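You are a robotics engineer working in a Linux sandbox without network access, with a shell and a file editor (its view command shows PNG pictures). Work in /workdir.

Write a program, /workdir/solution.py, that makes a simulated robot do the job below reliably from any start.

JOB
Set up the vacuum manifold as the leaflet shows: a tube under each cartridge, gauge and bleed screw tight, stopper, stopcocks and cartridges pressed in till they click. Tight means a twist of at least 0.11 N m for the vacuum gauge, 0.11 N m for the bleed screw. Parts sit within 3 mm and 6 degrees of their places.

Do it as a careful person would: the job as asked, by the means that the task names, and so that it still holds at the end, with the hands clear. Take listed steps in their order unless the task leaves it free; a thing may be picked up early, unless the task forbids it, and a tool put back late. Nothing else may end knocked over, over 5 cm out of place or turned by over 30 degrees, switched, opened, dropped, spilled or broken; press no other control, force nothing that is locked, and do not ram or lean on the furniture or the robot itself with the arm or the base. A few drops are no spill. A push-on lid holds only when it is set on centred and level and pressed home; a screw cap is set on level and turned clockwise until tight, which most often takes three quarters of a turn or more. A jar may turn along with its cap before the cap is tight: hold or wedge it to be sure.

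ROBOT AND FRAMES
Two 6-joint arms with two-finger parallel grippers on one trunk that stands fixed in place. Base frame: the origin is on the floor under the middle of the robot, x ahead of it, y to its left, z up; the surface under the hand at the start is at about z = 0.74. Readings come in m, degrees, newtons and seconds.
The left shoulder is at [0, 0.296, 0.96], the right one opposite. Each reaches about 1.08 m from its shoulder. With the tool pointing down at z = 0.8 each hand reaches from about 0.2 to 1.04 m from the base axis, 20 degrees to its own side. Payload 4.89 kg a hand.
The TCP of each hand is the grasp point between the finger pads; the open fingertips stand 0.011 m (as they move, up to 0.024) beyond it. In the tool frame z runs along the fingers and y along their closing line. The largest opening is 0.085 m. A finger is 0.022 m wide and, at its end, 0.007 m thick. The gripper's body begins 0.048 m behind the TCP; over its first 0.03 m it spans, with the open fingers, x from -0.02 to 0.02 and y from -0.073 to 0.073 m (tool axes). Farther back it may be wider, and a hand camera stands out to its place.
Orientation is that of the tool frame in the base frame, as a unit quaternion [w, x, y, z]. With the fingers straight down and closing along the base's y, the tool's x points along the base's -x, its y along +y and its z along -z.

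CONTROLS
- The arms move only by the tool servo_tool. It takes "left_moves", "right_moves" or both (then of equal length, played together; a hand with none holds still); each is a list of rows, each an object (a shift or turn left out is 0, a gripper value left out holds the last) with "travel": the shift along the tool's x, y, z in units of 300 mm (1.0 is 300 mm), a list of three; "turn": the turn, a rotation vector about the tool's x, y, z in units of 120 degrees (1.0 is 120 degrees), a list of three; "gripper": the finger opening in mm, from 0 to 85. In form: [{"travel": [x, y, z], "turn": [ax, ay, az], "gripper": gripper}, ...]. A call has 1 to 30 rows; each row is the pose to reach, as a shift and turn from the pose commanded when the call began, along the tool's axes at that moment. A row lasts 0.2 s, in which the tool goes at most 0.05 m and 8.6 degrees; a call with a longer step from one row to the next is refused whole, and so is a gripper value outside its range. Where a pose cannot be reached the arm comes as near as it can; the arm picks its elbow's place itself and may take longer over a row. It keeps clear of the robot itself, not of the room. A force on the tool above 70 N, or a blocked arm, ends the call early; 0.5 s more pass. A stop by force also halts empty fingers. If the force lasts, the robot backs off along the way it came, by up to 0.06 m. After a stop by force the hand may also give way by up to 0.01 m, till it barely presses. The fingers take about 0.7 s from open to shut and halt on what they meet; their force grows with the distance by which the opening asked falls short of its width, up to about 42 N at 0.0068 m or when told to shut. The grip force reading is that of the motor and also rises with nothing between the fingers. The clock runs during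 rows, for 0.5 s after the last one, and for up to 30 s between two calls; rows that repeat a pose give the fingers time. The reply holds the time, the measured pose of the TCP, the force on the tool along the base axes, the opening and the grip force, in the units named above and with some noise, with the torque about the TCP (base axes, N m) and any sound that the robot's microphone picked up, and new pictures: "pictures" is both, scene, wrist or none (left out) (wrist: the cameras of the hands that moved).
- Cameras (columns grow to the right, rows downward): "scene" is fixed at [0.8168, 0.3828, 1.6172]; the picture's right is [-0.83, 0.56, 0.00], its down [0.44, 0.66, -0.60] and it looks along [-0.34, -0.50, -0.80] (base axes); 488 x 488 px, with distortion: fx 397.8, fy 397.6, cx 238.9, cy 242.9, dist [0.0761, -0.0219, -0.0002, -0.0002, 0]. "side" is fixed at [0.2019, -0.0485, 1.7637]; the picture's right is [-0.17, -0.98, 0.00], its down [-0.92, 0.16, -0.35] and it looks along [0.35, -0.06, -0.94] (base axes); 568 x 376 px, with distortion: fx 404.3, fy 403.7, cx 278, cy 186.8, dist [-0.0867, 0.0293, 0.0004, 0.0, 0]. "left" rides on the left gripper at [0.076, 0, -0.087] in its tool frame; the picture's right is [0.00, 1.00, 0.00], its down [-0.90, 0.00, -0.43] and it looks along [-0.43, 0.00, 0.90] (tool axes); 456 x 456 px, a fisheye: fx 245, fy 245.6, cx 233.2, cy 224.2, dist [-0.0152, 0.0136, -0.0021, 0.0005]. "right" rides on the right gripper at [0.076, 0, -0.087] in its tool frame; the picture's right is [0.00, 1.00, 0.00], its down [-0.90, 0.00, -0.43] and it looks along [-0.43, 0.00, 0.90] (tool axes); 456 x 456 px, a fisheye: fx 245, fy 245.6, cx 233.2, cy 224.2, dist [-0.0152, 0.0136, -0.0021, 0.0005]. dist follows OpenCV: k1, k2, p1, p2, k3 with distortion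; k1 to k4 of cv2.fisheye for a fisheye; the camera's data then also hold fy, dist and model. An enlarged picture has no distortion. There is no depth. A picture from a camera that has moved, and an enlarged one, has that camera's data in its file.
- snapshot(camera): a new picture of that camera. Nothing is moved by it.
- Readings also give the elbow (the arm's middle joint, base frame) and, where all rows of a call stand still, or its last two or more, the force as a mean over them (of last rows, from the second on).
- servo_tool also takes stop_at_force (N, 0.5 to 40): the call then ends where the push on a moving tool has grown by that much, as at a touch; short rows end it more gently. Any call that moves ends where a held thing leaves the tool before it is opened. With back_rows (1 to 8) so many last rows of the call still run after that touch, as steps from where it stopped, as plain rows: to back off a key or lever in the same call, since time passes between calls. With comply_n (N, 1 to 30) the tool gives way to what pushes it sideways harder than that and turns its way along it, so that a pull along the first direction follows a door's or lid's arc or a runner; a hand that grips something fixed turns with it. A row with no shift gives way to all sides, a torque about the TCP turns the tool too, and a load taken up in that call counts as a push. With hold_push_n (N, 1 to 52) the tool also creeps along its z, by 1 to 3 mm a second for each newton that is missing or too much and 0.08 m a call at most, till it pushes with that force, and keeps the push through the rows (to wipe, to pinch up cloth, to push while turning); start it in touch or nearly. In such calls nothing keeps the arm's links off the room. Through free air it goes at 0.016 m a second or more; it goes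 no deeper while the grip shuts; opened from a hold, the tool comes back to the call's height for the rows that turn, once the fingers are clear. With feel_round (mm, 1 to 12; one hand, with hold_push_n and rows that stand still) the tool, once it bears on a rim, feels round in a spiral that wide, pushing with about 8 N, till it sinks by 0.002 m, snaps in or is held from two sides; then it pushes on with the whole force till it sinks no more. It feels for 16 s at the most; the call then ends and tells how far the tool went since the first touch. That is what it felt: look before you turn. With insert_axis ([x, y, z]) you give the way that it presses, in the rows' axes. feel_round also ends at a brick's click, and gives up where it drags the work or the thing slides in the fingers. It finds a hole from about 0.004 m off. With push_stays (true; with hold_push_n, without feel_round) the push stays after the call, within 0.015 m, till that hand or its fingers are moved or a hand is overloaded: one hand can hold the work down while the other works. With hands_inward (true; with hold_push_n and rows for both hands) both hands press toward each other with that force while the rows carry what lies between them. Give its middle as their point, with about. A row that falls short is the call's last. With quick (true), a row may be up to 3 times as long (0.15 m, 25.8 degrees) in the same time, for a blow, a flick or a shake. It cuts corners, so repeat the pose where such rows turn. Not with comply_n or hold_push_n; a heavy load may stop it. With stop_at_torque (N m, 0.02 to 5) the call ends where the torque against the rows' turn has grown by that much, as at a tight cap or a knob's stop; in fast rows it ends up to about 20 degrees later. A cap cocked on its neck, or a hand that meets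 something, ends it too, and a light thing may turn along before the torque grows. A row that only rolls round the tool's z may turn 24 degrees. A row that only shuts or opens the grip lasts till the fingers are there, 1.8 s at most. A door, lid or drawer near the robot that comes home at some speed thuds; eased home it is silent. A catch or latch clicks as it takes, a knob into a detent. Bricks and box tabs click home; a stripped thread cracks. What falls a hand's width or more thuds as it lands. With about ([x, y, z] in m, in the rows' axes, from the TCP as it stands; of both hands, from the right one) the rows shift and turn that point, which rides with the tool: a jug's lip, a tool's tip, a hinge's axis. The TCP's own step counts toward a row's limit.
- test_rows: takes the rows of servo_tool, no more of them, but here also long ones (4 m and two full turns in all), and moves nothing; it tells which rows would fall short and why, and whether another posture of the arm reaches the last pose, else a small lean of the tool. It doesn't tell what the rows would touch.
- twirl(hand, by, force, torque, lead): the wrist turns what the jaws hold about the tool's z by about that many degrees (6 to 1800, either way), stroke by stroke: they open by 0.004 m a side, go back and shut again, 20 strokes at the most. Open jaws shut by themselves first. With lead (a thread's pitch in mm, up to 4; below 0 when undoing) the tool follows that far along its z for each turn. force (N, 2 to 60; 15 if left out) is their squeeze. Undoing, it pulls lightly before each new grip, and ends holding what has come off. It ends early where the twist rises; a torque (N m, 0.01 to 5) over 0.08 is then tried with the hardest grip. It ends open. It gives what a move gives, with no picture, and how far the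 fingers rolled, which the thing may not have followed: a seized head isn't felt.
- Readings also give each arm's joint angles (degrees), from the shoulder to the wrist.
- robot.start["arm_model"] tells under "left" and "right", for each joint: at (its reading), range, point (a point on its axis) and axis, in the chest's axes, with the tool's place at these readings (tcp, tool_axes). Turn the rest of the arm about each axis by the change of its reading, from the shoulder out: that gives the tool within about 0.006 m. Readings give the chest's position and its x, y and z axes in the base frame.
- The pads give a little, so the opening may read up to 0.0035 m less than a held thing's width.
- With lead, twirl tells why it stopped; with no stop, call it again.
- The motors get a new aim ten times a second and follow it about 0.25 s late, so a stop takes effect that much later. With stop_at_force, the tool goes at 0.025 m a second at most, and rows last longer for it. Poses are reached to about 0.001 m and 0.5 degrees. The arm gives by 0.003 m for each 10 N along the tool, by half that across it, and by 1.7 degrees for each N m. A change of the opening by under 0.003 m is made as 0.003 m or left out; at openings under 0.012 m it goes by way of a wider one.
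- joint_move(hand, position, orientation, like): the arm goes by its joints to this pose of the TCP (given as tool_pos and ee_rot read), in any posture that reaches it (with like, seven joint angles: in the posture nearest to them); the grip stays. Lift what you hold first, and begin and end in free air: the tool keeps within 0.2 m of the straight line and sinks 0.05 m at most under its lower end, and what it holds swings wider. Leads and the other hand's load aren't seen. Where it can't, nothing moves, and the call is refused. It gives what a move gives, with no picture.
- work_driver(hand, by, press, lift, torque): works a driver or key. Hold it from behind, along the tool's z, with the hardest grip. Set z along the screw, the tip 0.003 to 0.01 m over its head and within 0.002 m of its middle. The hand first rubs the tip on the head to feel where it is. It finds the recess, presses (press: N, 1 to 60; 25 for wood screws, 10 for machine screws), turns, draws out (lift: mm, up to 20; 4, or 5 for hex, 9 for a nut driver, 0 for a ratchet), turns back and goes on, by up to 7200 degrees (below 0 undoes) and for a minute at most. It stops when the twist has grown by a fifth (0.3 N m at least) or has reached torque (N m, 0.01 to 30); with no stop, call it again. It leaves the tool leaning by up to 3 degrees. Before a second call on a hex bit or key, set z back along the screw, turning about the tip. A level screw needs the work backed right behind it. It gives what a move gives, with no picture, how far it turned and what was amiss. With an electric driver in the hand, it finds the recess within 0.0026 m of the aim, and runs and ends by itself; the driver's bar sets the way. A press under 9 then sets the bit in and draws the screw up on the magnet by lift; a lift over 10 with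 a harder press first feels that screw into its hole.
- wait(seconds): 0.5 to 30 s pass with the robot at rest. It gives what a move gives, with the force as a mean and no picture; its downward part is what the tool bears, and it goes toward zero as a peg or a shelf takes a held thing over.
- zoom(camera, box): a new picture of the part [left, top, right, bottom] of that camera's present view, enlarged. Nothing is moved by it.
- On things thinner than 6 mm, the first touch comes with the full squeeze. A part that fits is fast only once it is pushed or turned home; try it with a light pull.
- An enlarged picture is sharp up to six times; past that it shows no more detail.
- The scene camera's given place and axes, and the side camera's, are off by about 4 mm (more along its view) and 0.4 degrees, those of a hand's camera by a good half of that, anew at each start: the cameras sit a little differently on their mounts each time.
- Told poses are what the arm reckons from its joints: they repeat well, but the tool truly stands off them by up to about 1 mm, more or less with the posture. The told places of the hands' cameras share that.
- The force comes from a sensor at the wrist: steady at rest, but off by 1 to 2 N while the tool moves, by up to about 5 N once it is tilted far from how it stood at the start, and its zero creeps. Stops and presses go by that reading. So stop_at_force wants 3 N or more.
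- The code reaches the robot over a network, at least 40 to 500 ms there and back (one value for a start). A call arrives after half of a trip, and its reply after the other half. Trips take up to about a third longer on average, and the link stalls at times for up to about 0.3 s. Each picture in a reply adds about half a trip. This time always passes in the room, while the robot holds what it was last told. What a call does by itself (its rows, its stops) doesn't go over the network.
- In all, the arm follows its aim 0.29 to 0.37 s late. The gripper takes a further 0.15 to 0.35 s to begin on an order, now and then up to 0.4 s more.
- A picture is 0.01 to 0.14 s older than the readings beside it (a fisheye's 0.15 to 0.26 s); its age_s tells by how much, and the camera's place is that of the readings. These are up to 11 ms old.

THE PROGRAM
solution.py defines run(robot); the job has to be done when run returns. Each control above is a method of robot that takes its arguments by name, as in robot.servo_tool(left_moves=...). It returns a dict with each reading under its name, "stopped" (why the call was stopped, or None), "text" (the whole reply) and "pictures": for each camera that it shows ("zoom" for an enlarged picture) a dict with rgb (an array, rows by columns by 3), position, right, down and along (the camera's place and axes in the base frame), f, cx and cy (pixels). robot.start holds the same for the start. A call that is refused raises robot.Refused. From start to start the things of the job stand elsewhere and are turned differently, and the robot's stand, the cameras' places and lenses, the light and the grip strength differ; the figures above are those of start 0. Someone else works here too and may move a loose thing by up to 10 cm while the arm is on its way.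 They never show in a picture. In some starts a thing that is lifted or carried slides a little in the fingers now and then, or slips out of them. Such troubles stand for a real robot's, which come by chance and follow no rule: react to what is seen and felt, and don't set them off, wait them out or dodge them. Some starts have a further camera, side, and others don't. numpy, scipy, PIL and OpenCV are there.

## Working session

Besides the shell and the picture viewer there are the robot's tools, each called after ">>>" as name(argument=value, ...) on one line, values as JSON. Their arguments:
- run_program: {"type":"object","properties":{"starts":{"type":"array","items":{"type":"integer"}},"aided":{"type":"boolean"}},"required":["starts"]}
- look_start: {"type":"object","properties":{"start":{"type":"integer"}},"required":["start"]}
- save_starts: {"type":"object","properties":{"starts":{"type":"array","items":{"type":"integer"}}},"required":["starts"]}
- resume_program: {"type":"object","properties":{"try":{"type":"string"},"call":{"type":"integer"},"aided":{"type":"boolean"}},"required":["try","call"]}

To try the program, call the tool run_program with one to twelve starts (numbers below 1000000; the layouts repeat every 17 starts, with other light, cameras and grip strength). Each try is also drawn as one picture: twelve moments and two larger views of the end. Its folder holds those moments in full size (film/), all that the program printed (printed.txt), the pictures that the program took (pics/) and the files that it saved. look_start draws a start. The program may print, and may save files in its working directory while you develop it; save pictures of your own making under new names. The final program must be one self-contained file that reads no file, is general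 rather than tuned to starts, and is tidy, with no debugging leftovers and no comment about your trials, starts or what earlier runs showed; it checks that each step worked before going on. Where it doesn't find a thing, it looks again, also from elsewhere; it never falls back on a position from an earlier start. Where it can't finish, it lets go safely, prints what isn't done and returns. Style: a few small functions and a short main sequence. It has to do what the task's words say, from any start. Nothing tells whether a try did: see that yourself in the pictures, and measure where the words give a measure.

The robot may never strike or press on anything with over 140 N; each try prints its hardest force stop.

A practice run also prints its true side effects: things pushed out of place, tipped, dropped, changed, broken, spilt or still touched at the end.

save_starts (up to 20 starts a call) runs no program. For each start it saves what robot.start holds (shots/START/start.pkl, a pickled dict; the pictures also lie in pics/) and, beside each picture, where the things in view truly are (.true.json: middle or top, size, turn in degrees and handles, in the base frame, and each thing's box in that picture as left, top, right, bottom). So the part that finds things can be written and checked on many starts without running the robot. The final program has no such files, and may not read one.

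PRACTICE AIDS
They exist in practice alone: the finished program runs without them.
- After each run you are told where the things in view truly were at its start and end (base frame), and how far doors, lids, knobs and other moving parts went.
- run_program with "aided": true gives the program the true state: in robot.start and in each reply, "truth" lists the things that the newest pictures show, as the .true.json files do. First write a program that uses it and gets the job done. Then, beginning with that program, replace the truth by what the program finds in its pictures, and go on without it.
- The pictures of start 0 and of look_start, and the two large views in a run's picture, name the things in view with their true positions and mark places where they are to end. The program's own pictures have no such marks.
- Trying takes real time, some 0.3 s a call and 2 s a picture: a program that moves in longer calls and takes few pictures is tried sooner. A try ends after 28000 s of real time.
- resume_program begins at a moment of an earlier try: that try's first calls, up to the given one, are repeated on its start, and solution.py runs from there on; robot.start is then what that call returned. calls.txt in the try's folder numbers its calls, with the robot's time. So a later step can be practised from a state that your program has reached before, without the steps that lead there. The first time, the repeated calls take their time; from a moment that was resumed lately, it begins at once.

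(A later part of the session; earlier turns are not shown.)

View /workdir/v/a.png

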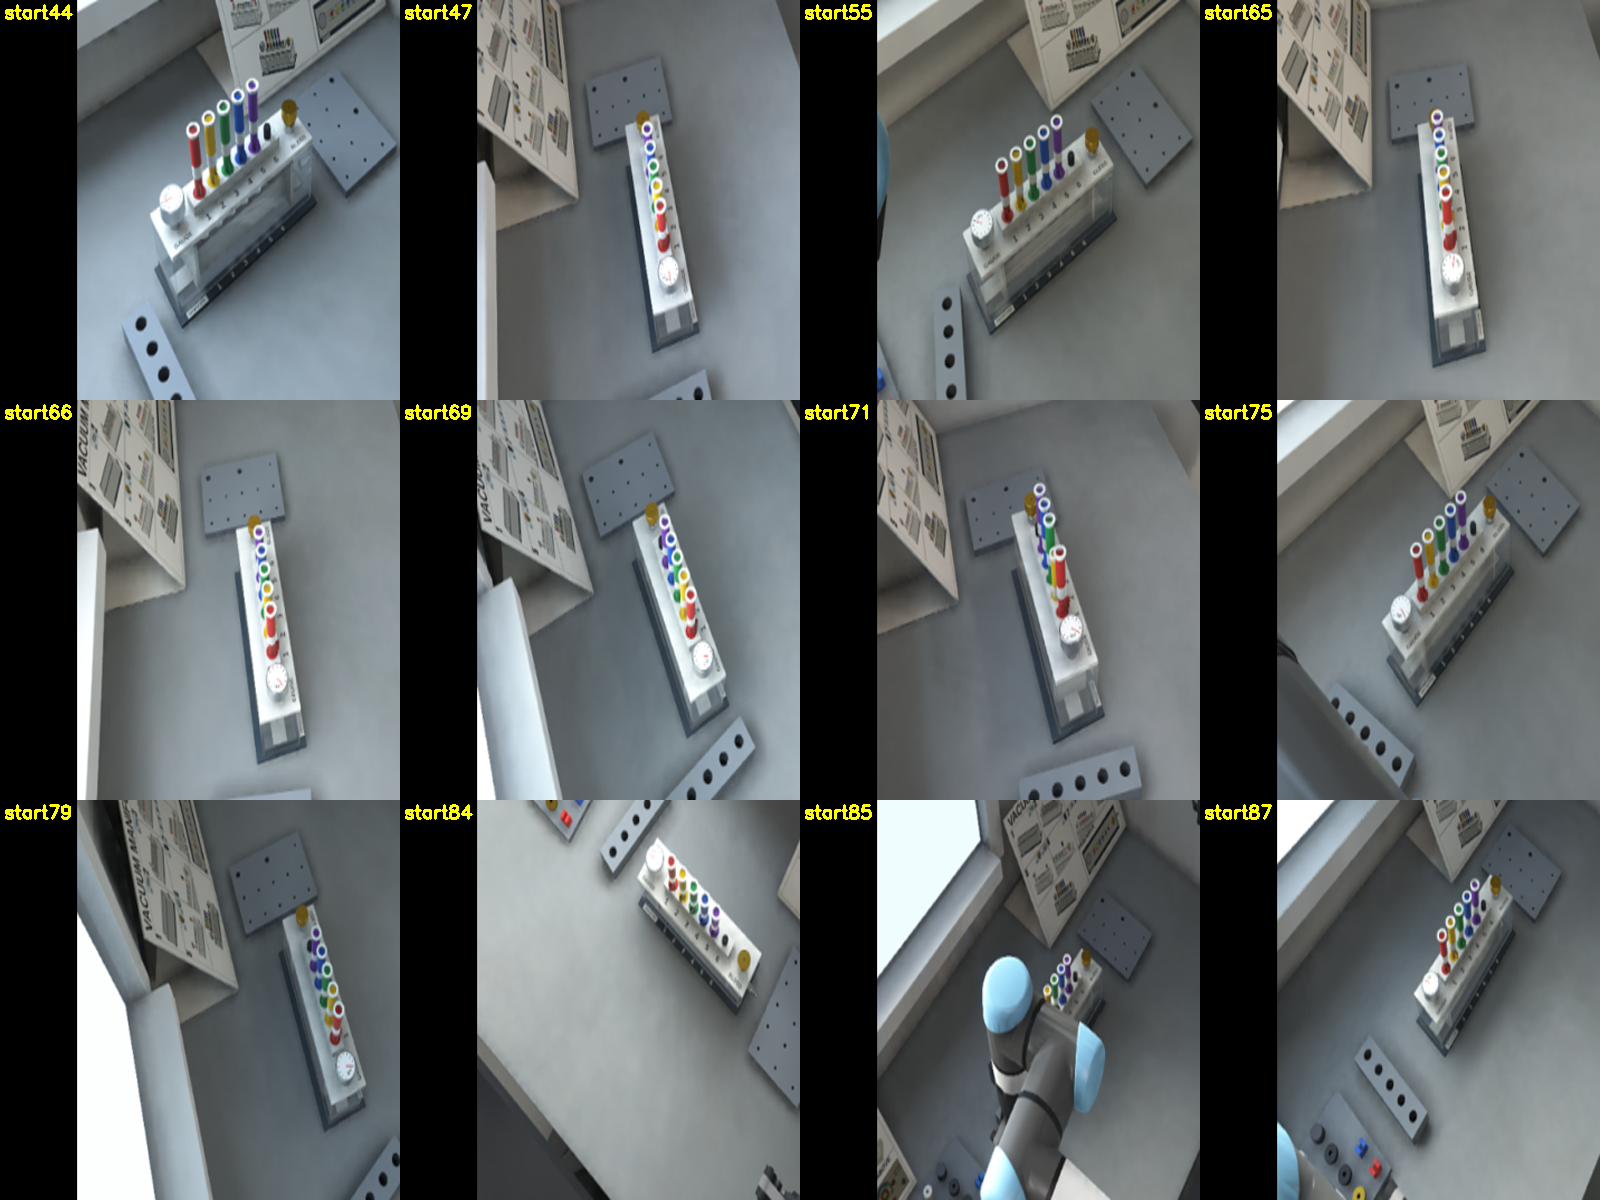

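```bash
cd /workdir && cat src/a_geom.py src/b_arm.py
```

```text
"""Sets up the vacuum manifold: rack, tubes, lid, gauge, bleed screw, stopper, stopcocks, cartridges.

Lengths are in mm, angles in degrees, poses are 4 x 4 matrices in the base frame. Everything is
found with the hand cameras. A part that lies on its side is picked up by one hand and passed to
the other, which takes it from its top end and puts it in.
"""
import functools
import itertools
from collections import namedtuple

import cv2
import numpy as np
from scipy import fft, ndimage
from scipy.spatial.transform import Rotation

X, Y, Z = np.eye(3)
inv = np.linalg.inv
norm = np.linalg.norm


class Trouble(Exception):
    """A step did not work."""


# ---------------------------------------------------------------- poses and solids

def pose(rotation=np.eye(3), position=(0, 0, 0)):
    result = np.eye(4)
    result[:3, :3], result[:3, 3] = rotation, position
    return result


def shift(x=0, y=0, z=0):
    return pose(position=(x, y, z))


def turn(axis, degrees):
    return pose(Rotation.from_rotvec(np.multiply(axis, degrees), degrees=True).as_matrix())


def flat(x, y, z, yaw):
    return shift(x, y, z) @ turn(Z, yaw)


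def yaw_of(frame):
    return np.degrees(np.arctan2(frame[1, 0], frame[0, 0]))


def spin_of(frame):
    return Rotation.from_matrix(frame[:3, :3]).as_rotvec(degrees=True)


def angle_between(a, b):
    return np.degrees(np.arccos(np.clip((np.sum(a[:3, :3] * b[:3, :3]) - 1) / 2, -1, 1)))


def apply(frame, points):
    return np.asarray(points, float) @ np.swapaxes(frame[..., :3, :3], -1, -2) + frame[..., None, :3, 3]


def spot(frame, x=0, y=0, z=0):
    return frame[:3, :3] @ (x, y, z) + frame[:3, 3]


def unit(vectors):
    return vectors / np.maximum(norm(vectors, axis=-1, keepdims=True), 1e-9)


def tilt_of(frame):
    return np.degrees(np.arccos(np.clip(frame[2, 2], -1, 1)))


def apart(a, b):
    return norm(a[:3, 3] - b[:3, 3])


def between(a, b, share):
    """The pose this share of the way from a to b."""
    change = inv(a) @ b
    return a @ shift(*change[:3, 3] * share) @ turn(spin_of(change), share)


def frame_along(z, x_hint, position=(0, 0, 0)):
    """The pose with this z axis whose x axis is nearest to the hint."""
    z = unit(np.asarray(z, float))
    y = unit(np.cross(z, np.add(x_hint, (1e-6, 2e-6, 0))))
    return pose(np.column_stack([np.cross(y, z), y, z]), position)


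DOWN = turn(Y, 180)


class Solid:
    """A box, or a cylinder along its z, given by its middle and half sizes."""

    def __init__(self, frame, half, is_round=False):
        self.frame, self.half, self.is_round = frame, np.array(half, float), is_round

    def at(self, frame):
        return Solid(frame @ self.frame, self.half, self.is_round)

    def points(self):
        return apply(self.frame, surface(tuple(self.half), self.is_round))

    def distance(self, points):
        local = np.abs((points - self.frame[:3, 3]) @ self.frame[:3, :3])
        if self.is_round:
            over = np.stack([np.hypot(local[..., 0], local[..., 1]), local[..., 2]], -1) - self.half[1:]
        else:
            over = local - self.half
        return norm(np.maximum(over, 0), axis=-1) + np.minimum(over.max(-1), 0)

    def hides(self, points, eye):
        """Which of the points lie behind the solid, seen from the eye."""
        start, way = (points - self.frame[:3, 3]) @ self.frame[:3, :3], (eye - points) @ self.frame[:3, :3] + 1e-9
        half = self.half - 0.25
        enter, leave = np.sort([(-half - start) / way, (half - start) / way], axis=0)
        if self.is_round:
            square, cross, radial = ((a[:, :2] * b[:, :2]).sum(1) for a, b in ((way, way), (start, way), (start, start)))
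            root = np.sqrt(np.maximum(cross ** 2 - square * (radial - half[0] ** 2), 0))
            enter[:, 0], leave[:, 0] = (-cross - root) / square, (-cross + root) / square
        return np.maximum(enter.max(1), 1.5 / norm(way, axis=1)) < np.minimum(leave.min(1), 1)


@functools.cache
def surface(half, is_round):
    """Points spread over a cylinder's side or along a box's edges."""
    x, y, z = (np.linspace(-h, h, int(np.clip(h // 5, 1, 4)) * 2 + 1) for h in half)
    if is_round:
        ring = np.radians(np.arange(0, 360, 30))
        return np.array([(half[0] * np.cos(a), half[0] * np.sin(a), h) for a in ring for h in z])
    return np.array([p for p in itertools.product(x, y, z) if np.isclose(np.abs(p), half).sum() > 1])


def box(x, y, z):
    spans = np.array([x, y, z], float)
    return Solid(shift(*spans.mean(1)), np.abs(spans[:, 1] - spans[:, 0]) / 2)


def cylinder(radius, low, high, x=0):
    return Solid(shift(x, 0, (low + high) / 2), (radius, radius, (high - low) / 2), True)


def placed(solids, frame):
    return [solid.at(frame) for solid in solids]


def skin(solids):
    return np.vstack([solid.points for solid in solids])


def clearance(points, solids, radii=0, reach=70):
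    """The least distance from points (or balls) to the solids, up to reach."""
    points = np.asarray(points)
    cloud = points.reshape(-1, 3)
    low, high = cloud.min(0), cloud.max(0)
    least = reach
    for solid in solids:
        if solid.distance((low + high) / 2) - norm(high - low) / 2 - np.max(radii) < least:
            least = min(least, (solid.distance(points) - radii).min())
    return least


# ---------------------------------------------------------------- the arms

UPPER_ARM, FOREARM, SIDESTEP, WRIST, TOOL = 425, 392, 134, 100, 242
JOINT_RANGE = np.array([(-110, 110), (-60, 100), (14, 148), (-40, 235), (22, 158), (-170, 170)])
GIVE = 0.52
CAMERA = shift(76, 0, -87) @ turn(Y, -25.5) @ turn(Z, 90)


def fingertip(gap):
    """How far the fingertips stand beyond the TCP at this opening."""
    return np.sqrt(57.15 ** 2 - (gap / 2 - 5.5) ** 2) - 32.9


@functools.cache
def gripper(gap):
    """The gripper's solids in the tool frame; the two pads come first."""
    tip, y = fingertip(gap), gap / 2
    fingers = [((-11, 11), (y, y + 6.8), (tip - 37, tip)),
               ((-8, 8), (y + 6.8, y + 13), (tip - 37, tip - 6)),
               ((-20, 20), (y + 1, y + 16), (tip - 62, tip - 37)),
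               ((-14, 14), (y + 16, y / 2 + 45), (-58, tip - 44)),
               ((-20, 20), (0, 66 + gap / 12), (-97, -58))]
    return ([box(x, np.multiply(side, ys), z) for x, ys, z in fingers for side in (1, -1)]
            + [box((-20, 20), (-25, 25), (-58, -46)), cylinder(40, -200, -97),
               box((-55, -31), (-20, 20), (-116, -78)), box((36, 97), (-17, 17), (-120, -83))])


def gripper_room(tool, gap, solids):
    """The clearance of the empty gripper at this pose."""
    parts = gripper(round(gap, 1))
    near = [solid for solid in solids if solid.half.max() < 40 and solid.distance(tool[:3, 3]) < 70]
    least = clearance(apply(tool, skin(parts)), solids)
    return min(least, clearance(apply(inv(tool), skin(near)), parts)) if near and least > 0 else least


class Chain:
    """The kinematics of one arm, elbow up. side is 1 for the right arm and -1 for the left."""

    def __init__(self, side, base):
        self.side, self.base = side, np.array(base, float)

    def joints(self, tool):
        """The joint angles for a tool pose; out of range where it is too near or too far."""
        axis = tool[:3, 2]
        wrist = tool[:3, 3] - TOOL * axis - self.base
        radius = max(np.hypot(wrist[0], wrist[1]), SIDESTEP)
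        swing = np.arctan2(wrist[1], wrist[0]) - self.side * np.arcsin(SIDESTEP / radius)
        out = np.array([np.cos(swing), np.sin(swing), 0])
        lean = np.arctan2(axis @ out, axis[2]) - np.pi / 2
        link = np.sin(lean) * out + np.cos(lean) * Z
        ahead, up = (wrist - WRIST * link) @ out, (wrist - WRIST * link)[2]
        cosine = (ahead ** 2 + up ** 2 - UPPER_ARM ** 2 - FOREARM ** 2) / (2 * UPPER_ARM * FOREARM)
        elbow = np.arccos(np.clip(cosine, -1, 1)) * (radius > SIDESTEP + 60)
        lift = np.arctan2(ahead, up) - np.arctan2(FOREARM * np.sin(elbow), UPPER_ARM + FOREARM * cosine)
        return np.degrees([
            self.side * swing, lift, elbow, (lift + elbow - lean + np.pi) % (2 * np.pi) - np.pi / 2,
            np.arccos(np.clip(self.side * axis @ np.cross(Z, out), -1, 1)),
            np.arctan2(self.side * tool[:3, 1] @ link, -tool[:3, 0] @ link)])

    def reaches(self, tool):
        angles = self.joints(tool)
        return bool(np.all((angles > JOINT_RANGE[:, 0]) & (angles < JOINT_RANGE[:, 1])))

    def shape(self, angles):
        """The tool pose at these joint angles, and the arm as balls (middles and radii)."""
        swing, lift, elbow, pitch, bend, roll = np.radians(angles)
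        out = np.array([np.cos(swing), self.side * np.sin(swing), 0])
        inward = self.side * np.cross(Z, out)
        lean = lift + elbow - pitch + np.pi / 2
        upper, fore, link, square = (np.sin(a) * out + np.cos(a) * Z
                                     for a in (lift, lift + elbow, lean, lean + np.pi / 2))
        axis = np.cos(bend) * inward + np.sin(bend) * square
        x = -np.cos(roll) * link - self.side * np.sin(roll) * np.cross(axis, link)
        knee = self.base + UPPER_ARM * upper
        end = knee + FOREARM * fore
        wrist = end + SIDESTEP * inward + WRIST * link
        rods = [(self.base + 138 * inward, knee + 138 * inward, 6, 60),
                (knee + 25 * inward, knee + 150 * inward, 3, 60),
                (knee + 7 * inward, end + 7 * inward, 8, 42),
                (end - 13 * inward, end + 127 * inward, 4, 42),
                (end + SIDESTEP * inward - 15 * link, wrist + 10 * link, 3, 42),
                (wrist - 20 * axis, wrist + 60 * axis, 3, 42)]
        middles = np.vstack([np.linspace(a, b, count) for a, b, count, _ in rods])
        radii = np.concatenate([np.full(count, radius) for _, _, count, radius in rods])
        return pose(np.column_stack([x, np.cross(axis, x), axis]), wrist + TOOL * axis), middles, radii


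class Hand:
    """One arm with its gripper and camera. What slips from it is noted in lost."""

    def __init__(self, robot, name, lost):
        self.robot, self.name, self.lost, self.heard = robot, name, lost, ""
        base = np.add(robot.start["chest position"], robot.start["arm_model"][name]["point"][0]) * 1000
        self.chain = Chain(1 if name == "right" else -1, base)
        self.lens = robot.start["pictures"][name]
        self.eye = CAMERA[:3, 3]
        self.park = shift(400, -340 * self.chain.side, 1200) @ DOWN
        self.thing = self.grasp = self.held = self.tries = self.other = None
        self.read(robot.start)
        self.aim = self.tool

    @property
    def load(self):
        return placed(self.thing.solids, self.held) if self.thing else []

    def read(self, reply):
        w, x, y, z = reply[self.name + "_ee_rot"]
        self.tool = pose(Rotation.from_quat([x, y, z, w]).as_matrix(),
                         np.multiply(reply[self.name + "_tool_pos"], 1000))
        self.gap = reply[self.name + "_finger_gap"] * 1000
        self.force = np.array(reply[self.name + "_contact_force"])  # DEV
        self.torque = np.array(reply[self.name + "_torque"])  # DEV

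    def ask(self, control, **arguments):
        try:
            return getattr(self.robot, control)(**arguments)
        except self.robot.Refused as refusal:
            raise Trouble(f"a call for the {self.name} arm was refused: {refusal}") from refusal

    def call(self, control, **arguments):
        """Moves the arm by a control, takes the readings and checks that nothing held is lost."""
        reply = self.ask(control, **arguments)
        self.read(reply)
        self.other.read(reply)
        self.aim, self.heard = self.tool, self.heard + reply["text"]
        trace(self, control, arguments, reply)  # DEV
        for hand in (self, self.other):
            if hand.thing and hand.gap < 0.3:
                thing, hand.thing = hand.thing, None
                self.lost[thing] = hand.tool @ hand.held
                raise Trouble(f"the {thing.name} slipped from the fingers")
        return reply

    def servo(self, tools, gap=None, **options):
        """Sends the tool through these poses, one a row. Rows count from the aim, the pose last commanded."""
        rows = [{"travel": (step[:3, 3] / 300).tolist(), "turn": (spin_of(step) / 120).tolist()}
                | ({} if gap is None else {"gripper": float(np.clip(gap, 0, 85))}) for step in inv(self.aim) @ tools]
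        reply = self.call("servo_tool", **{self.name + "_moves": rows}, **options)
        if not reply["stopped"] and "hold_push_n" not in options and apart(tools[-1], self.tool) < 5:
            self.aim = between(tools[-1], self.tool, 0.2)
        return reply

    def line(self, goal, step=25, rest=2, **options):
        """Moves straight to the goal and rests there for some rows."""
        count = int(min(30 - rest, max(apart(self.aim, goal) / step, angle_between(self.aim, goal) / 7) + 1))
        return self.servo([between(self.aim, goal, (k + 1) / count) for k in range(count)] + [goal] * rest, **options)

    def stay(self, rows, **options):
        return self.servo([self.aim] * rows, **options)

    def press(self, force, **options):
        """Pushes straight down with this force, which leaves the aim deeper than the tool."""
        self.stay(8, hold_push_n=force, insert_axis=(-self.aim[2, :3]).tolist(), **options)
        self.aim = shift(z=-GIVE * force) @ self.tool

    def grip(self, gap):
        self.stay(2, gap=gap)
        return self.gap

    def body(self, tool):
        """The arm's links, its gripper and its load as solids, with the tool at this pose."""
        _, middles, radii = self.chain.shape(self.chain.joints(tool))
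        links = [Solid(shift(*middle), (radius + 15,) * 3, True) for middle, radius in zip(middles, radii)]
        return links + placed(gripper(round(self.gap)) + self.load, tool)

    def arm_fits(self, tool, solids):
        """Whether the arm reaches this pose with its links well clear of the solids."""
        if not self.chain.reaches(tool):
            return False
        _, middles, radii = self.chain.shape(self.chain.joints(tool))
        return clearance(middles, solids, radii) > 12

    def room_along(self, path, solids, gap):
        """The least clearance of the arm, gripper and load over a list of joint angles."""
        tools, middles, radii = map(np.array, zip(*map(self.chain.shape, path)))
        points = apply(tools, skin(gripper(round(gap)) + self.load))
        own = norm(points[:, ::7, None] - middles[:, None, :17], axis=-1) - radii[:, None, :17]
        return min(clearance(points, solids), clearance(middles, solids, radii), own.min() - 10)

    def route(self, goal, solids, gap):
        """Joint angles in short steps that lead to the goal clear of the solids, or None."""
        start, end = self.chain.joints(self.aim), self.chain.joints(goal)
        at_start, at_end = self.room_along([start], solids, gap), self.room_along([end], solids, gap)
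        best, most = None, min(4, at_start - 1, at_end - 1)
        for stops in self.detours(goal) if at_end > 0 else ():
            if all(map(self.chain.reaches, stops)):
                corners = [start, *map(self.chain.joints, stops), end]
                path = np.vstack([self.steps(a, b) for a, b in zip(corners, corners[1:])])
                room = self.room_along(path, solids, gap)
                if room >= most:
                    best, most = path, room
                if room >= min(20, at_start - 1, at_end - 1):
                    break
        return best

    def detours(self, goal):
        yield []
        top = max(self.tool[2, 3], goal[2, 3])
        for height in (top, top + 50, top + 110):
            over = [shift(z=height - end[2, 3]) @ end for end in (self.tool, goal)]
            yield from ([over[0]], [over[1]], over)
        level = [frame_along(-Z, end[:3, 0], end[:3, 3] + 50 * Z) for end in (self.tool, goal)]
        yield from ([level[0]], [level[1]], level, [level[0], shift(z=25) @ goal])
        yield from ([self.park], [self.park, over[1]], [over[0], self.park], [over[0], self.park, over[1]], [level[0], self.park])
        chance = np.random.default_rng(0)
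        for _ in range(150):
            yield [shift(*chance.uniform((-150, -100, 0), (30, 100, 200))) @ end for end in (self.tool, goal)]

    def steps(self, start, end):
        tools = [self.chain.shape(angles)[0] for angles in np.linspace(start, end, 9)]
        count = 8 * max(max(norm(a[:3, 3] - b[:3, 3]) / 44, angle_between(a, b) / 7.6)
                        for a, b in zip(tools, tools[1:]))
        return np.linspace(start, end, int(count) + 2)[1:]

    def travel(self, goal, solids, gap=None):
        """Moves through free air to the goal, round the solids and the other arm."""
        solids = solids + self.other.body(self.other.tool)
        path = self.route(goal, solids, self.gap if gap is None else gap) if self.chain.reaches(goal) else None
        if path is None:
            raise Trouble(f"the {self.name} arm has no free way")
        tools = [self.chain.shape(angles)[0] for angles in path] + [goal] * 2
        for piece in np.array_split(tools, -(-len(tools) // 24)):
            if self.servo(piece, gap)["stopped"]:
                raise Trouble(f"the {self.name} arm was stopped on its way")
        if norm(self.tool[:3, 3] - goal[:3, 3]) > 10:
            raise Trouble(f"the {self.name} arm fell short")

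    def look(self, point, width):
        """An enlarged picture that spans about this width around a point."""
        local = spot(inv(self.tool @ CAMERA), *point)
        off_axis = np.arctan2(norm(local[:2]), local[2])
        middle = (self.lens["cx"], self.lens["cy"]) + self.lens["f"] * off_axis * unit(local[:2])
        half = max(38, self.lens["f"] * np.arctan(width / 2 / norm(local)))
        middle = np.clip(middle, half, np.array(self.lens["rgb"].shape[1::-1]) - half)
        corners = [int(round(v)) for v in (*(middle - half), *(middle + half))]
        return View(self.ask("zoom", camera=self.name, box=corners)["pictures"]["zoom"], self, norm(local))
```

```bash
cd /workdir && cat src/d_models.py; cat dev.py; cat devhooks.py
```

```text
# ---------------------------------------------------------------- the things
# Large things have x along their row of holes (gauge end first), y away from the printed numbers
# and their origin in the middle of their underside. Small parts have z along their axis and their
# origin at the tip of their stem.

TABLE = 740
TIGHT = 0.17
PORTS = np.arange(-70, 71, 28)
TUBE_SEATS = np.arange(-76, 77, 38)
BOSS = 119
RIM = 97
ROUND = range(0, 360, 15)
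LEANS, SLANTS = (0, 15, -15, 30, -30), (45, -45, 60, -60)

# A grasp is the tool's pose in a thing's frame, the width gripped, the opening to come with, a cost
# and what it is good for: to "seat" the thing, to "pass" it to the other hand or only to "shift" it.
Grasp = namedtuple("Grasp", "pose width opening cost use")

# A seat is the thing that carries it, the pose on that, the turns about z that are as good, and the
# height over it from which the way leads straight down.
Seat = namedtuple("Seat", "carrier pose yaws rise")


def from_above(tip, width, opening, cost=0, yaws=ROUND, leans=(0,), aside=0):
    """Grasps with the fingertips at this point; at yaw 0 they close along the thing's y."""
    return [Grasp(flat(*tip, yaw) @ DOWN @ turn(Y, lean) @ shift(aside, 0, -fingertip(width)), width, opening,
                  cost + abs(lean), "seat") for lean in leans for yaw in yaws]


class Pads:
    """The edges of a hand's own finger pads, by which its camera is calibrated."""

    def edges(self, view, frame):
        tip, lines = fingertip(view.hand.gap), []
        for side in (1, -1):
            y = side * view.hand.gap / 2
            lines += [segment((11, y + 1.75 * side, tip - 35), (11, y + 1.75 * side, tip - 4), -side, 1),
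                      segment((11, y + 6.85 * side, tip - 35), (11, y + 6.85 * side, tip - 4), side, 1),
                      segment((10.4, y + 0.5 * side, tip - 1), (10.4, y + 6 * side, tip - 1), side, 0.4),
                      segment((-11, y, tip - 28), (-11, y, tip - 5), side, 1),
                      segment((-7, y, tip), (7, y, tip), side, 1)]
        return np.vstack(lines)


class Fixture:
    """A large thing.

    marks are edges on one level, to search by. slab (half length, half width, low, high, contrast)
    is a block whose outline shows. glances are the points to look at for an exact measure, and
    sure is the least score of a fit that is believed.
    """

    def __init__(self, name, solids, marks, more=(), slab=None, glass=(), glances=(), sure=0.5, tops=(), seat=None):
        self.name, self.opaque, self.solids = name, solids, [*solids, *glass]
        self.marks, self.more, self.slab = np.vstack(marks), more, slab
        self.glances, self.sure, self.tops, self.seat = glances, sure, tops, seat
        self.middle = np.array([0, 0, self.marks[0, 2]])

    def edges(self, view, frame):
        lines = [self.marks, *self.more]
        if self.slab:
            x, y, low, high, contrast = self.slab
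            corners = np.array([(-x, -y), (x, -y), (x, y), (-x, y)])
            eye = spot(inv(frame), *view.eye)[:2]
            for a, b in zip(corners, np.roll(corners, -1, 0)):
                z = low if (eye - a) @ (a + b) > 0 else high
                lines.append(segment((*a, z), (*b, z), contrast, min(5, norm(b - a) / 30)))
        lines = np.vstack(lines)
        return lines[~view.covered(apply(frame, lines[:, :3]), placed(self.opaque, frame))]


def tube_stand(count):
    """The tube stand with tubes left in its last seats."""
    rims = [circle(x, 0, 79, radius, side) for x in TUBE_SEATS[5 - count:] for radius, side in ((8, 1), (6.9, -1))]
    holes = [circle(x, 0, 32, 8.8, -1) for x in TUBE_SEATS[:5 - count]]
    marks, more = (rims, holes) if count > 2 else (holes, rims)
    return Fixture("tube stand", [box((-99, 99), (-25, 25), (0, 32))], marks, more, slab=(99, 25, 0.3, 31.7, 0), sure=0.42)


LABEL = rectangle((-135.7, -95.3), (-48.8, -38.8), 4, 1, 1.5)
TANK = Fixture(
    "tank", [box((-149, 149), (-50, 50), (0, 4))], [LABEL, rectangle((-149, 149), (-50, 50), 4, -1, 8)],
    slab=(149, 50, 0.3, 3.7, -1), glances=[(-105, -45, 4), (105, -45, 4)], sure=0.33,
    glass=[box((-143.5, 143.5), (-36.5, 36.5), (4, 9)), box((143.5, 170), (-7, 7), (10, 40))]
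    + [box((-143.5, 143.5), (32.5 * side, 36.5 * side), (9, RIM)) for side in (1, -1)]
    + [box((139.5 * side, 143.5 * side), (-36.5, 36.5), (9, RIM)) for side in (1, -1)])
# From close by, the numbers on the tank's foot show, and its outline may lie against a darker shadow.
TANK_NEAR = Fixture(
    "tank", TANK.opaque, [LABEL, rectangle((-149, 149), (-50, 50), 4, 0, 6)],
    [segment((x - 1.5 * side, -43.8 - 3.9 * side, 4), (x + 1.5 * side, -43.8 - 3.9 * side, 4), 1, 0.6)
     for x in np.delete(PORTS, 3) for side in (1, -1)] + [circle(70, -45, 4, 2.75, 1, 16), circle(70, -45, 4, 1.25, -1, 12)],
    sure=0.45)
RACK = Fixture(
    "rack", [box((-98, 98), (-14, 14), (0, 45)), box((-138, 138), (-14, 14), (0, 4)),
             box((-104, -98), (-31, 31), (0, 76)), box((98, 104), (-31, 31), (0, 76))],
    [circle(x, 0, 45, 8.5, -1) for x in PORTS]
    + [segment((-90 * side, -13.9 * side, 45), (90 * side, -13.9 * side, 45), 1, 8) for side in (1, -1)],
    [rectangle((x - 3, x + 3), (-31, 31), 75.8, 0, 4) for x in (-101, 101)]
    + [segment((-90, y, 0.2), (90, y, 0.2), 0, 6) for y in (-13.9, 13.9)],
    glances=[(-55, 0, 45), (55, 0, 45)], seat=Seat(TANK, shift(z=9), (0, 180), 100),
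    tops=[grasp for x in (-101, 101) for grasp in from_above((x, 0, 53), 6, 26, 0, (90, -90), LEANS + SLANTS)])
LID = Fixture(
    "lid", [box((-145, 145), (-38, 38), (6, 13.5)), box((-139, 139), (-32, 32), (0, 6)),
            box((-88, 88), (-13, 13), (13.5, 29.8)), cylinder(10, 13.5, 25.8, -BOSS), cylinder(10, 13.5, 25.8, BOSS)],
    [circle(x, 0, 30, 10.9, -1, 32) for x in PORTS[:5]] + [circle(x, 0, 30, 4.35, 1, 8) for x in PORTS[:5]],
    [circle(PORTS[5], 0, 28.9, 2.3, -1, 12)] + [circle(x, 0, 25.7, 9.9, 0, 20) for x in (-BOSS, BOSS)],
    slab=(145, 38, 6.3, 13.2, 0), glances=[(-65, 0, 30), (65, 0, 30)], seat=Seat(TANK, shift(z=91), (0,), 20),
    tops=from_above((0, 0, 16.5), 26, 46, 0, (0, 180)) + from_above((0, 0, 19), 26, 46, 0, (0, 180), LEANS[1:]))
WIDE_HOLES = [(0, -48, 12), (80, -48, 12)]
PLATE = Fixture(
    "parts plate", [box((-98.5, 98.5), (-72.5, 66.5), (0, 12))],
    [circle(x, y, 12, 3, -1, 10) for x in range(-80, 81, 40) for y in (48, 0)]
    + [circle(-80, -48, 12, 3, -1, 10)] + [circle(*hole, 5.5, -1, 12) for hole in WIDE_HOLES])
STAND = tube_stand(5)

# The places on the large things where holes and marks look like small parts.
LOOKALIKES = {PLATE: [cylinder(2, 11, 13).at(shift(x, y)) for x, y, _ in WIDE_HOLES],
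              LID: [box((-90, 60), (-13, 13), (28, 31)), cylinder(7, 13, 26, -BOSS), cylinder(7, 13, 26, BOSS)],
              **{fixture: fixture.opaque for fixture in (TANK, RACK, STAND)}}


# The stretch of table on which this kit's parts may lie, measured from the parts plate.
WORKTOP = box((-390, 338), (-270, 600), (-10, 200))


def surroundings(plate):
    """The walls, the window sill, the leaflets and the other kit, which stand round the parts plate."""
    leaflets = [box((0, 10), y, (0, 312)).at(shift(x) @ turn(Y, 30))
                for x, y in ((146, (-271, 149)), (119, (730, 1150)))]
    return placed([box((-900, 700), (-400, -278), (0, 1500)), box((350, 700), (-400, 1600), (0, 1500)),
                   box((272, 400), (191, 1600), (160, 208)), box((-95, 100), (612, 760), (0, 65)),
                   box((-190, 100), (815, 1200), (0, 130)), *leaflets], shift(*plate[:3, 3]))


class Part:
    """A small part made of sections (radius, low, high, paint) and perhaps a fin.

    tops are the grasps by which it is put into its seat; holds are the stretches (low, high, width)
    by which it can be picked up from the side. lie is its tilt when it lies on the table.
    """

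    def __init__(self, name, sections, seat, tops, holds, fin=None, more=(), sure=0.45, lie=90):
        self.name, self.sections, self.seat, self.tops, self.holds, self.fin = name, sections, seat, tops, holds, fin
        self.solids = self.opaque = [cylinder(*section[:3]) for section in sections] + [fin] * bool(fin)
        self.paints = [section[3] for section in sections] + [sections[-1][3]] * bool(fin)
        self.length, self.sure, self.lie = sections[-1][2], sure, lie
        self.middle = np.array([0, 0, self.length / 2])
        self.glances = [self.middle]
        self.rims = np.vstack([*more, *(circle(0, 0, z, radius - 0.2, 0, int(4 * radius + 8))
                                        for radius, low, high, _ in sections for z in (high - 0.15, low + 0.15)[:1 + (high - low > 1.5)])])

    def edges(self, view, frame):
        eye = spot(inv(frame), *view.eye)
        lines = [self.rims]
        for radius, low, high, _ in self.sections:
            spread = np.arccos(min(1, radius / np.hypot(eye[0], eye[1])))
            for angle in np.arctan2(eye[1], eye[0]) + np.array([spread, -spread]):
                x, y = radius * np.cos(angle), radius * np.sin(angle)
                if high - low > 3 and spread > 0.5:
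                    lines.append(segment((x, y, low + 1), (x, y, high - 1), 0, 1.2))
        if self.fin:
            (x, _, z), (dx, dy, dz) = self.fin.frame[:3, 3], self.fin.half - 0.2
            for y in (-dy, dy):
                corners = [(x - dx, y, z - dz), (x + dx, y, z - dz), (x + dx, y, z + dz), (x - dx, y, z + dz)]
                lines += [segment(a, b, 0, 1) for a, b in zip(corners, corners[1:])]
        lines = np.vstack(lines)
        return lines[~view.covered(apply(frame, lines[:, :3]), placed(self.solids, frame))]


STEM = (2.15, 0, 9)
TUBES = [Part(f"tube {number}", [(6, 0, 3, "white"), (8, 3, 52, "white"), (8, 52, 68, "white"), (8.1, 68, 75, "white")],
              Seat(RACK, shift(x, 0, 4.5), ROUND, 95), from_above((0, 0, 55), 16, 28) + from_above((0, 0, 64), 16, 28, 40),
              [(4, 30, 16), (25, 52, 16), (50, 75, 16)], more=[circle(0, 0, 75, 6.9, -1, 32)], sure=0.38)
         for number, x in enumerate(PORTS[:5], 1)]
THREAD = [(4.5, 0, 9, "yellow"), (8, 9, 17, "yellow")]
GAUGE = Part("gauge", [*THREAD, (20.1, 17, 35, "steel"), (18.3, 35, 36.2, "white")],
             Seat(LID, shift(-BOSS, 0, 17), ROUND, 22),
             from_above((0, 0, 22), 40, 56, leans=LEANS) + from_above((0, 0, 28), 40, 56, 40)
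             + from_above((0, 0, 18), 40, 54, leans=SLANTS), [(9, 15.8, 16), (17, 36, 40)])
BLEED = Part("bleed screw", [*THREAD, (14.1, 17, 31, "yellow")], Seat(LID, shift(BOSS, 0, 17), ROUND, 22),
             from_above((0, 0, 19), 28, 43, leans=LEANS) + from_above((0, 0, 24), 28, 43, 40)
             + from_above((0, 0, 16), 28, 42, leans=SLANTS), [(9, 15.8, 16), (17, 31, 28)])
STOPPER = Part("stopper", [(*STEM, "black"), (6.5, 9, 25, "black")], Seat(LID, shift(PORTS[5], 0, 21), ROUND, 20),
               from_above((0, 0, 13), 13, 25) + from_above((0, 0, 18), 13, 25, 40), [(0, 7.5, 4.3), (9, 25, 13)], sure=0.5)
STOPCOCKS = [Part(f"{colour} stopcock", [(*STEM, "white"), (6.5, 9, 35, colour)], Seat(LID, flat(x, 0, 21, -90), (0,), 20),
                  from_above((3.5, 0, 17), 20, 32, 0, (90, -90)) + from_above((0, 0, 29), 13, 23, 60),
                  [(0, 7.5, 4.3), (29, 35, 13)], box((6, 13.5), (-2, 2), (12, 28)), [circle(0, 0, 33.6, 2.4, -1, 16)])
             for colour, x in zip(HUES, PORTS)]
CARTRIDGES = [Part(f"{colour} cartridge", [(*STEM, "white"), (7.75, 9, 27, "white"), (7.75, 27, 68.5, colour),
                                           (7.75, 68.5, 71, "white"), (10.5, 71, 73, "white")],
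                   Seat(LID, shift(x, 0, 47), ROUND, 20),
                   from_above((0, 0, 37), 15.5, 29, leans=(-45,), aside=-6) + from_above((0, 0, 44), 15.5, 27, 20, leans=(-45,), aside=1),
                   [(9, 28, 15.5), (9, 19, 15.5), (0, 7.5, 4.3), (25, 47, 15.5), (46, 68, 15.5)],
                   more=[circle(0, 0, 73, 6.7, 0, 24)], lie=87.5)
              for colour, x in zip(HUES, PORTS)]
SCREWS = [GAUGE, BLEED]
FITTINGS = [*SCREWS, STOPPER, *STOPCOCKS, *CARTRIDGES]
import glob,json,pickle,time,sys
import numpy as np, cv2
from mont import mont
np.set_printoptions(precision=2,suppress=True,linewidth=170)
def keep(*a): pass
def trace(*a): pass
def note(*a): pass
for f in sorted(glob.glob('/workdir/src/[a-y]_*.py')): exec(compile(open(f).read(),f,'exec'))
class FakeHand:
    def __init__(s): s.eye=CAMERA[:3,3]; s.tool=np.eye(4); s.gap=85; s.load=[]
def loadview(path,hand=None):
    path=path.replace('.png','').replace('.json','')
    c=json.load(open(path+'.json')); c['rgb']=cv2.imread(path+'.png')[:,:,::-1].copy()
    if hand is None: hand=FakeHand(); hand.tool=shift(*(np.array(c['position'])*1000-CAMERA[:3,3]))
    v=View(c,hand,(c['position'][2]*1000-745)/max(.3,-c['along'][2])); v.raw=c['rgb']; return v
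def draw(v,items,scale=1.0,gamma=0.7):
    im=np.ascontiguousarray((255*(v.raw[:,:,::-1]/255.)**gamma).astype(np.uint8))
    im=cv2.resize(im,None,fx=scale,fy=scale,interpolation=cv2.INTER_CUBIC)
    for model,T,*col in items:
        for u in v.project(apply(T,model.edges(v,T)[:,:3])):
            u=(u+.5)*scale-.5
            if np.abs(u).max()<5000: cv2.circle(im,(int(u[0]*16),int(u[1]*16)),12,col[0] if col else (255,0,255),-1,cv2.LINE_AA,4)
    return im
def truth(s):
    out={}
    for f in glob.glob(f'/workdir/shots/{s%17}/pics/*.true.json'):
        for t in json.load(open(f))['things']: out[(t['name'],tuple(t['centre']))]=t
    return list(out.values())
def runviews(run):
    """views of a try, with the tool, gap and mount error they were taken with"""
    out=[]; f=open(run+'/views.pkl','rb'); files=sorted(glob.glob(run+'/pics/*_zoom.png'),key=lambda p:int(p.split('/')[-1].split('_')[0])); recs=[]
    while True:
        try: recs.append(pickle.load(f))
        except EOFError: break
    files=files[-len(recs):] if len(files)>len(recs) else files
    for r,p in zip(recs,files):
        h=FakeHand(); h.name=r['hand']; h.eye=r['eye']; h.tool=r['tool']; h.gap=r['gap']
        v=loadview(p,h); v.tool=r['tool']; v.gap=r['gap']; v.n=r['n']; v.distance=r.get('distance',v.distance); v.other=r['other']; v.path=p; h.tool=v.tool
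        assert np.abs(v.told-r['told']).max()<0.2,(p,r['n'])
        out.append(v)
    return out
def sheet(path,ims,cols):
    h,w=ims[0].shape[:2]; rows=-(-len(ims)//cols); out=np.zeros((rows*h,cols*w,3),np.uint8)
    for i,im in enumerate(ims): out[i//cols*h:i//cols*h+h,i%cols*w:i%cols*w+w]=im
    cv2.imwrite(path,out)
def brief(T):
    return '(%.1f %.1f %.1f yaw %.1f tilt %.1f)'%(*T[:3,3],yaw_of(T),np.degrees(np.arccos(np.clip(T[2,2],-1,1))))
class FakeRobot:
    def __init__(s,start): s.start=pickle.load(open(f'/workdir/shots/{start%17}/start.pkl','rb'))
def fakebench(start=0):
    b=Bench(FakeRobot(start))
    for h in b.hands: h.tool=h.park.copy()
    return b
def things(): return {t.name:t for t in [TANK,RACK,LID,PLATE,STAND,*TUBES,*FITTINGS]}
def loadstate(path,start=0):
    st=pickle.load(open(path,'rb')); T=things(); b=fakebench(start)
    b.at={T[n]:f for n,f in st['at'].items()}; b.seated=[T[n] for n in st['seated']]; b.room=surroundings(b.at[PLATE]); return b
def delta(axes,a,b):
    d=inv(axes)@b@inv(a)@axes
    return 'd[%.1f %.1f %.1f | %.1f %.1f %.1f]'%(*d[:3,3],*Rotation.from_matrix(d[:3,:3]).as_rotvec(degrees=True))
def show(*a): pass
def runfits(run):
    F=[]; f=open(run+'/fits.pkl','rb')
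    while True:
        try: F.append(pickle.load(f))
        except EOFError: return F
def notes_by_view(run):
    "the first note after each zoom"
    out={}; n=None
    for l in open(run+'/log.txt'):
        if ' zoom ' in l[:12]: n=int(l.split()[0])
        elif l.startswith('##') and n is not None: out.setdefault(n,[]).append(l[3:].strip())
    return out
import pickle, base64, time, traceback, re
np.set_printoptions(precision=2, suppress=True, linewidth=200)
STATE=None
_S={'t':0,'n':0,'pic':0}
def _log(s):
    with open('log.txt','a') as f: f.write(s+'\n')
def note(*a):
    _log('## '+' '.join(('%.2f'%x if isinstance(x,float) else str(x)) for x in a))
def brief(T):
    return '(%.1f %.1f %.1f yaw %.1f tilt %.1f)'%(*T[:3,3],yaw_of(T),np.degrees(np.arccos(np.clip(T[2,2],-1,1))))
def trace(hand,control,args,reply):
    _S['n']+=1; _S['t']=reply['time_s']
    a={k:(len(v) if k.endswith('_moves') else v) for k,v in args.items()}
    extra=[l for l in reply['text'].split('\n') if not re.match(r'(time_s|left_|right_|chest|left joints allow|right joints allow)',l) and l.strip()]
    _log('%d %.1fs %s %s %s -> %s gap %.1f F%s T%s %s %s'%(_S['n'],reply['time_s'],hand.name[0],control[:5],' '.join('%s=%s'%(k.replace('left_','').replace('right_',''),v) for k,v in a.items()),brief(hand.tool),hand.gap,hand.force.round(1),hand.torque.round(2),reply['stopped'] or '',' | '.join(extra)[:400]))
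def keep(view,picture):
    _S['n']+=1; _S['pic']+=1; view.number=_S['n']
    _log('%d zoom %s f=%.0f'%(_S['n'],view.hand.name[0],view.focal))
    with open('views.pkl','ab') as f: pickle.dump(dict(n=_S['n'],hand=view.hand.name,distance=view.distance,tool=view.hand.tool,gap=view.hand.gap,eye=view.hand.eye,told=view.told,other=(view.hand.other.tool,view.hand.other.gap)),f)
STOP=None
def delta(axes,a,b):
    "b against a in axes"
    d=inv(axes)@b@inv(a)@axes
    return 'd[%.1f %.1f %.1f | %.1f %.1f %.1f]'%(*d[:3,3],*Rotation.from_matrix(d[:3,:3]).as_rotvec(degrees=True))
def show(views,thing,frame):
    with open('fits.pkl','ab') as f: pickle.dump(dict(views=[v.number for v in views],thing=thing.name,frame=frame),f)
def _things(): return {t.name:t for t in [TANK,RACK,LID,PLATE,STAND,*TUBES,*FITTINGS]}
def checkpoint(bench,thing):
    st=dict(n=_S['n'],at={t.name:f for t,f in bench.at.items()},lost={t.name:f for t,f in bench.lost.items()},seated=[t.name for t in bench.seated],mount=[h.eye for h in bench.hands])
    pickle.dump(st,open('state_%s.pkl'%thing.name.replace(' ','_'),'wb'))
    note('=====',thing.name,'call',_S['n'],'t',float(_S['t']))
    if STOP==thing.name: raise Trouble('dev stop')
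def restore(bench):
    if not STATE: return False
    st=pickle.loads(base64.b64decode(STATE)); T=_things(); _S['n']=st['n']+3
    bench.at={T[n]:f for n,f in st['at'].items()}; bench.lost.update({T[n]:f for n,f in st.get('lost',{}).items()})
    bench.seated=[T[n] for n in st['seated']]; bench.in_stand=[t for t in TUBES if t not in bench.seated]
    for h,m in zip(bench.hands,st['mount']): h.eye=m
    bench.room=surroundings(bench.at[PLATE]); return True
_calibrate,_find_everything=calibrate,find_everything
def calibrate(bench):
    if not restore(bench): _calibrate(bench)
def find_everything(bench):
    if not STATE: _find_everything(bench)
def print(*a):
    import builtins
    if a and (str(a[0]).startswith(('Not done','Stopped'))): builtins.print(*a)
    note('PRINT',*a) if a and str(a[0]).startswith(('Not done','Stopped')) else None
```

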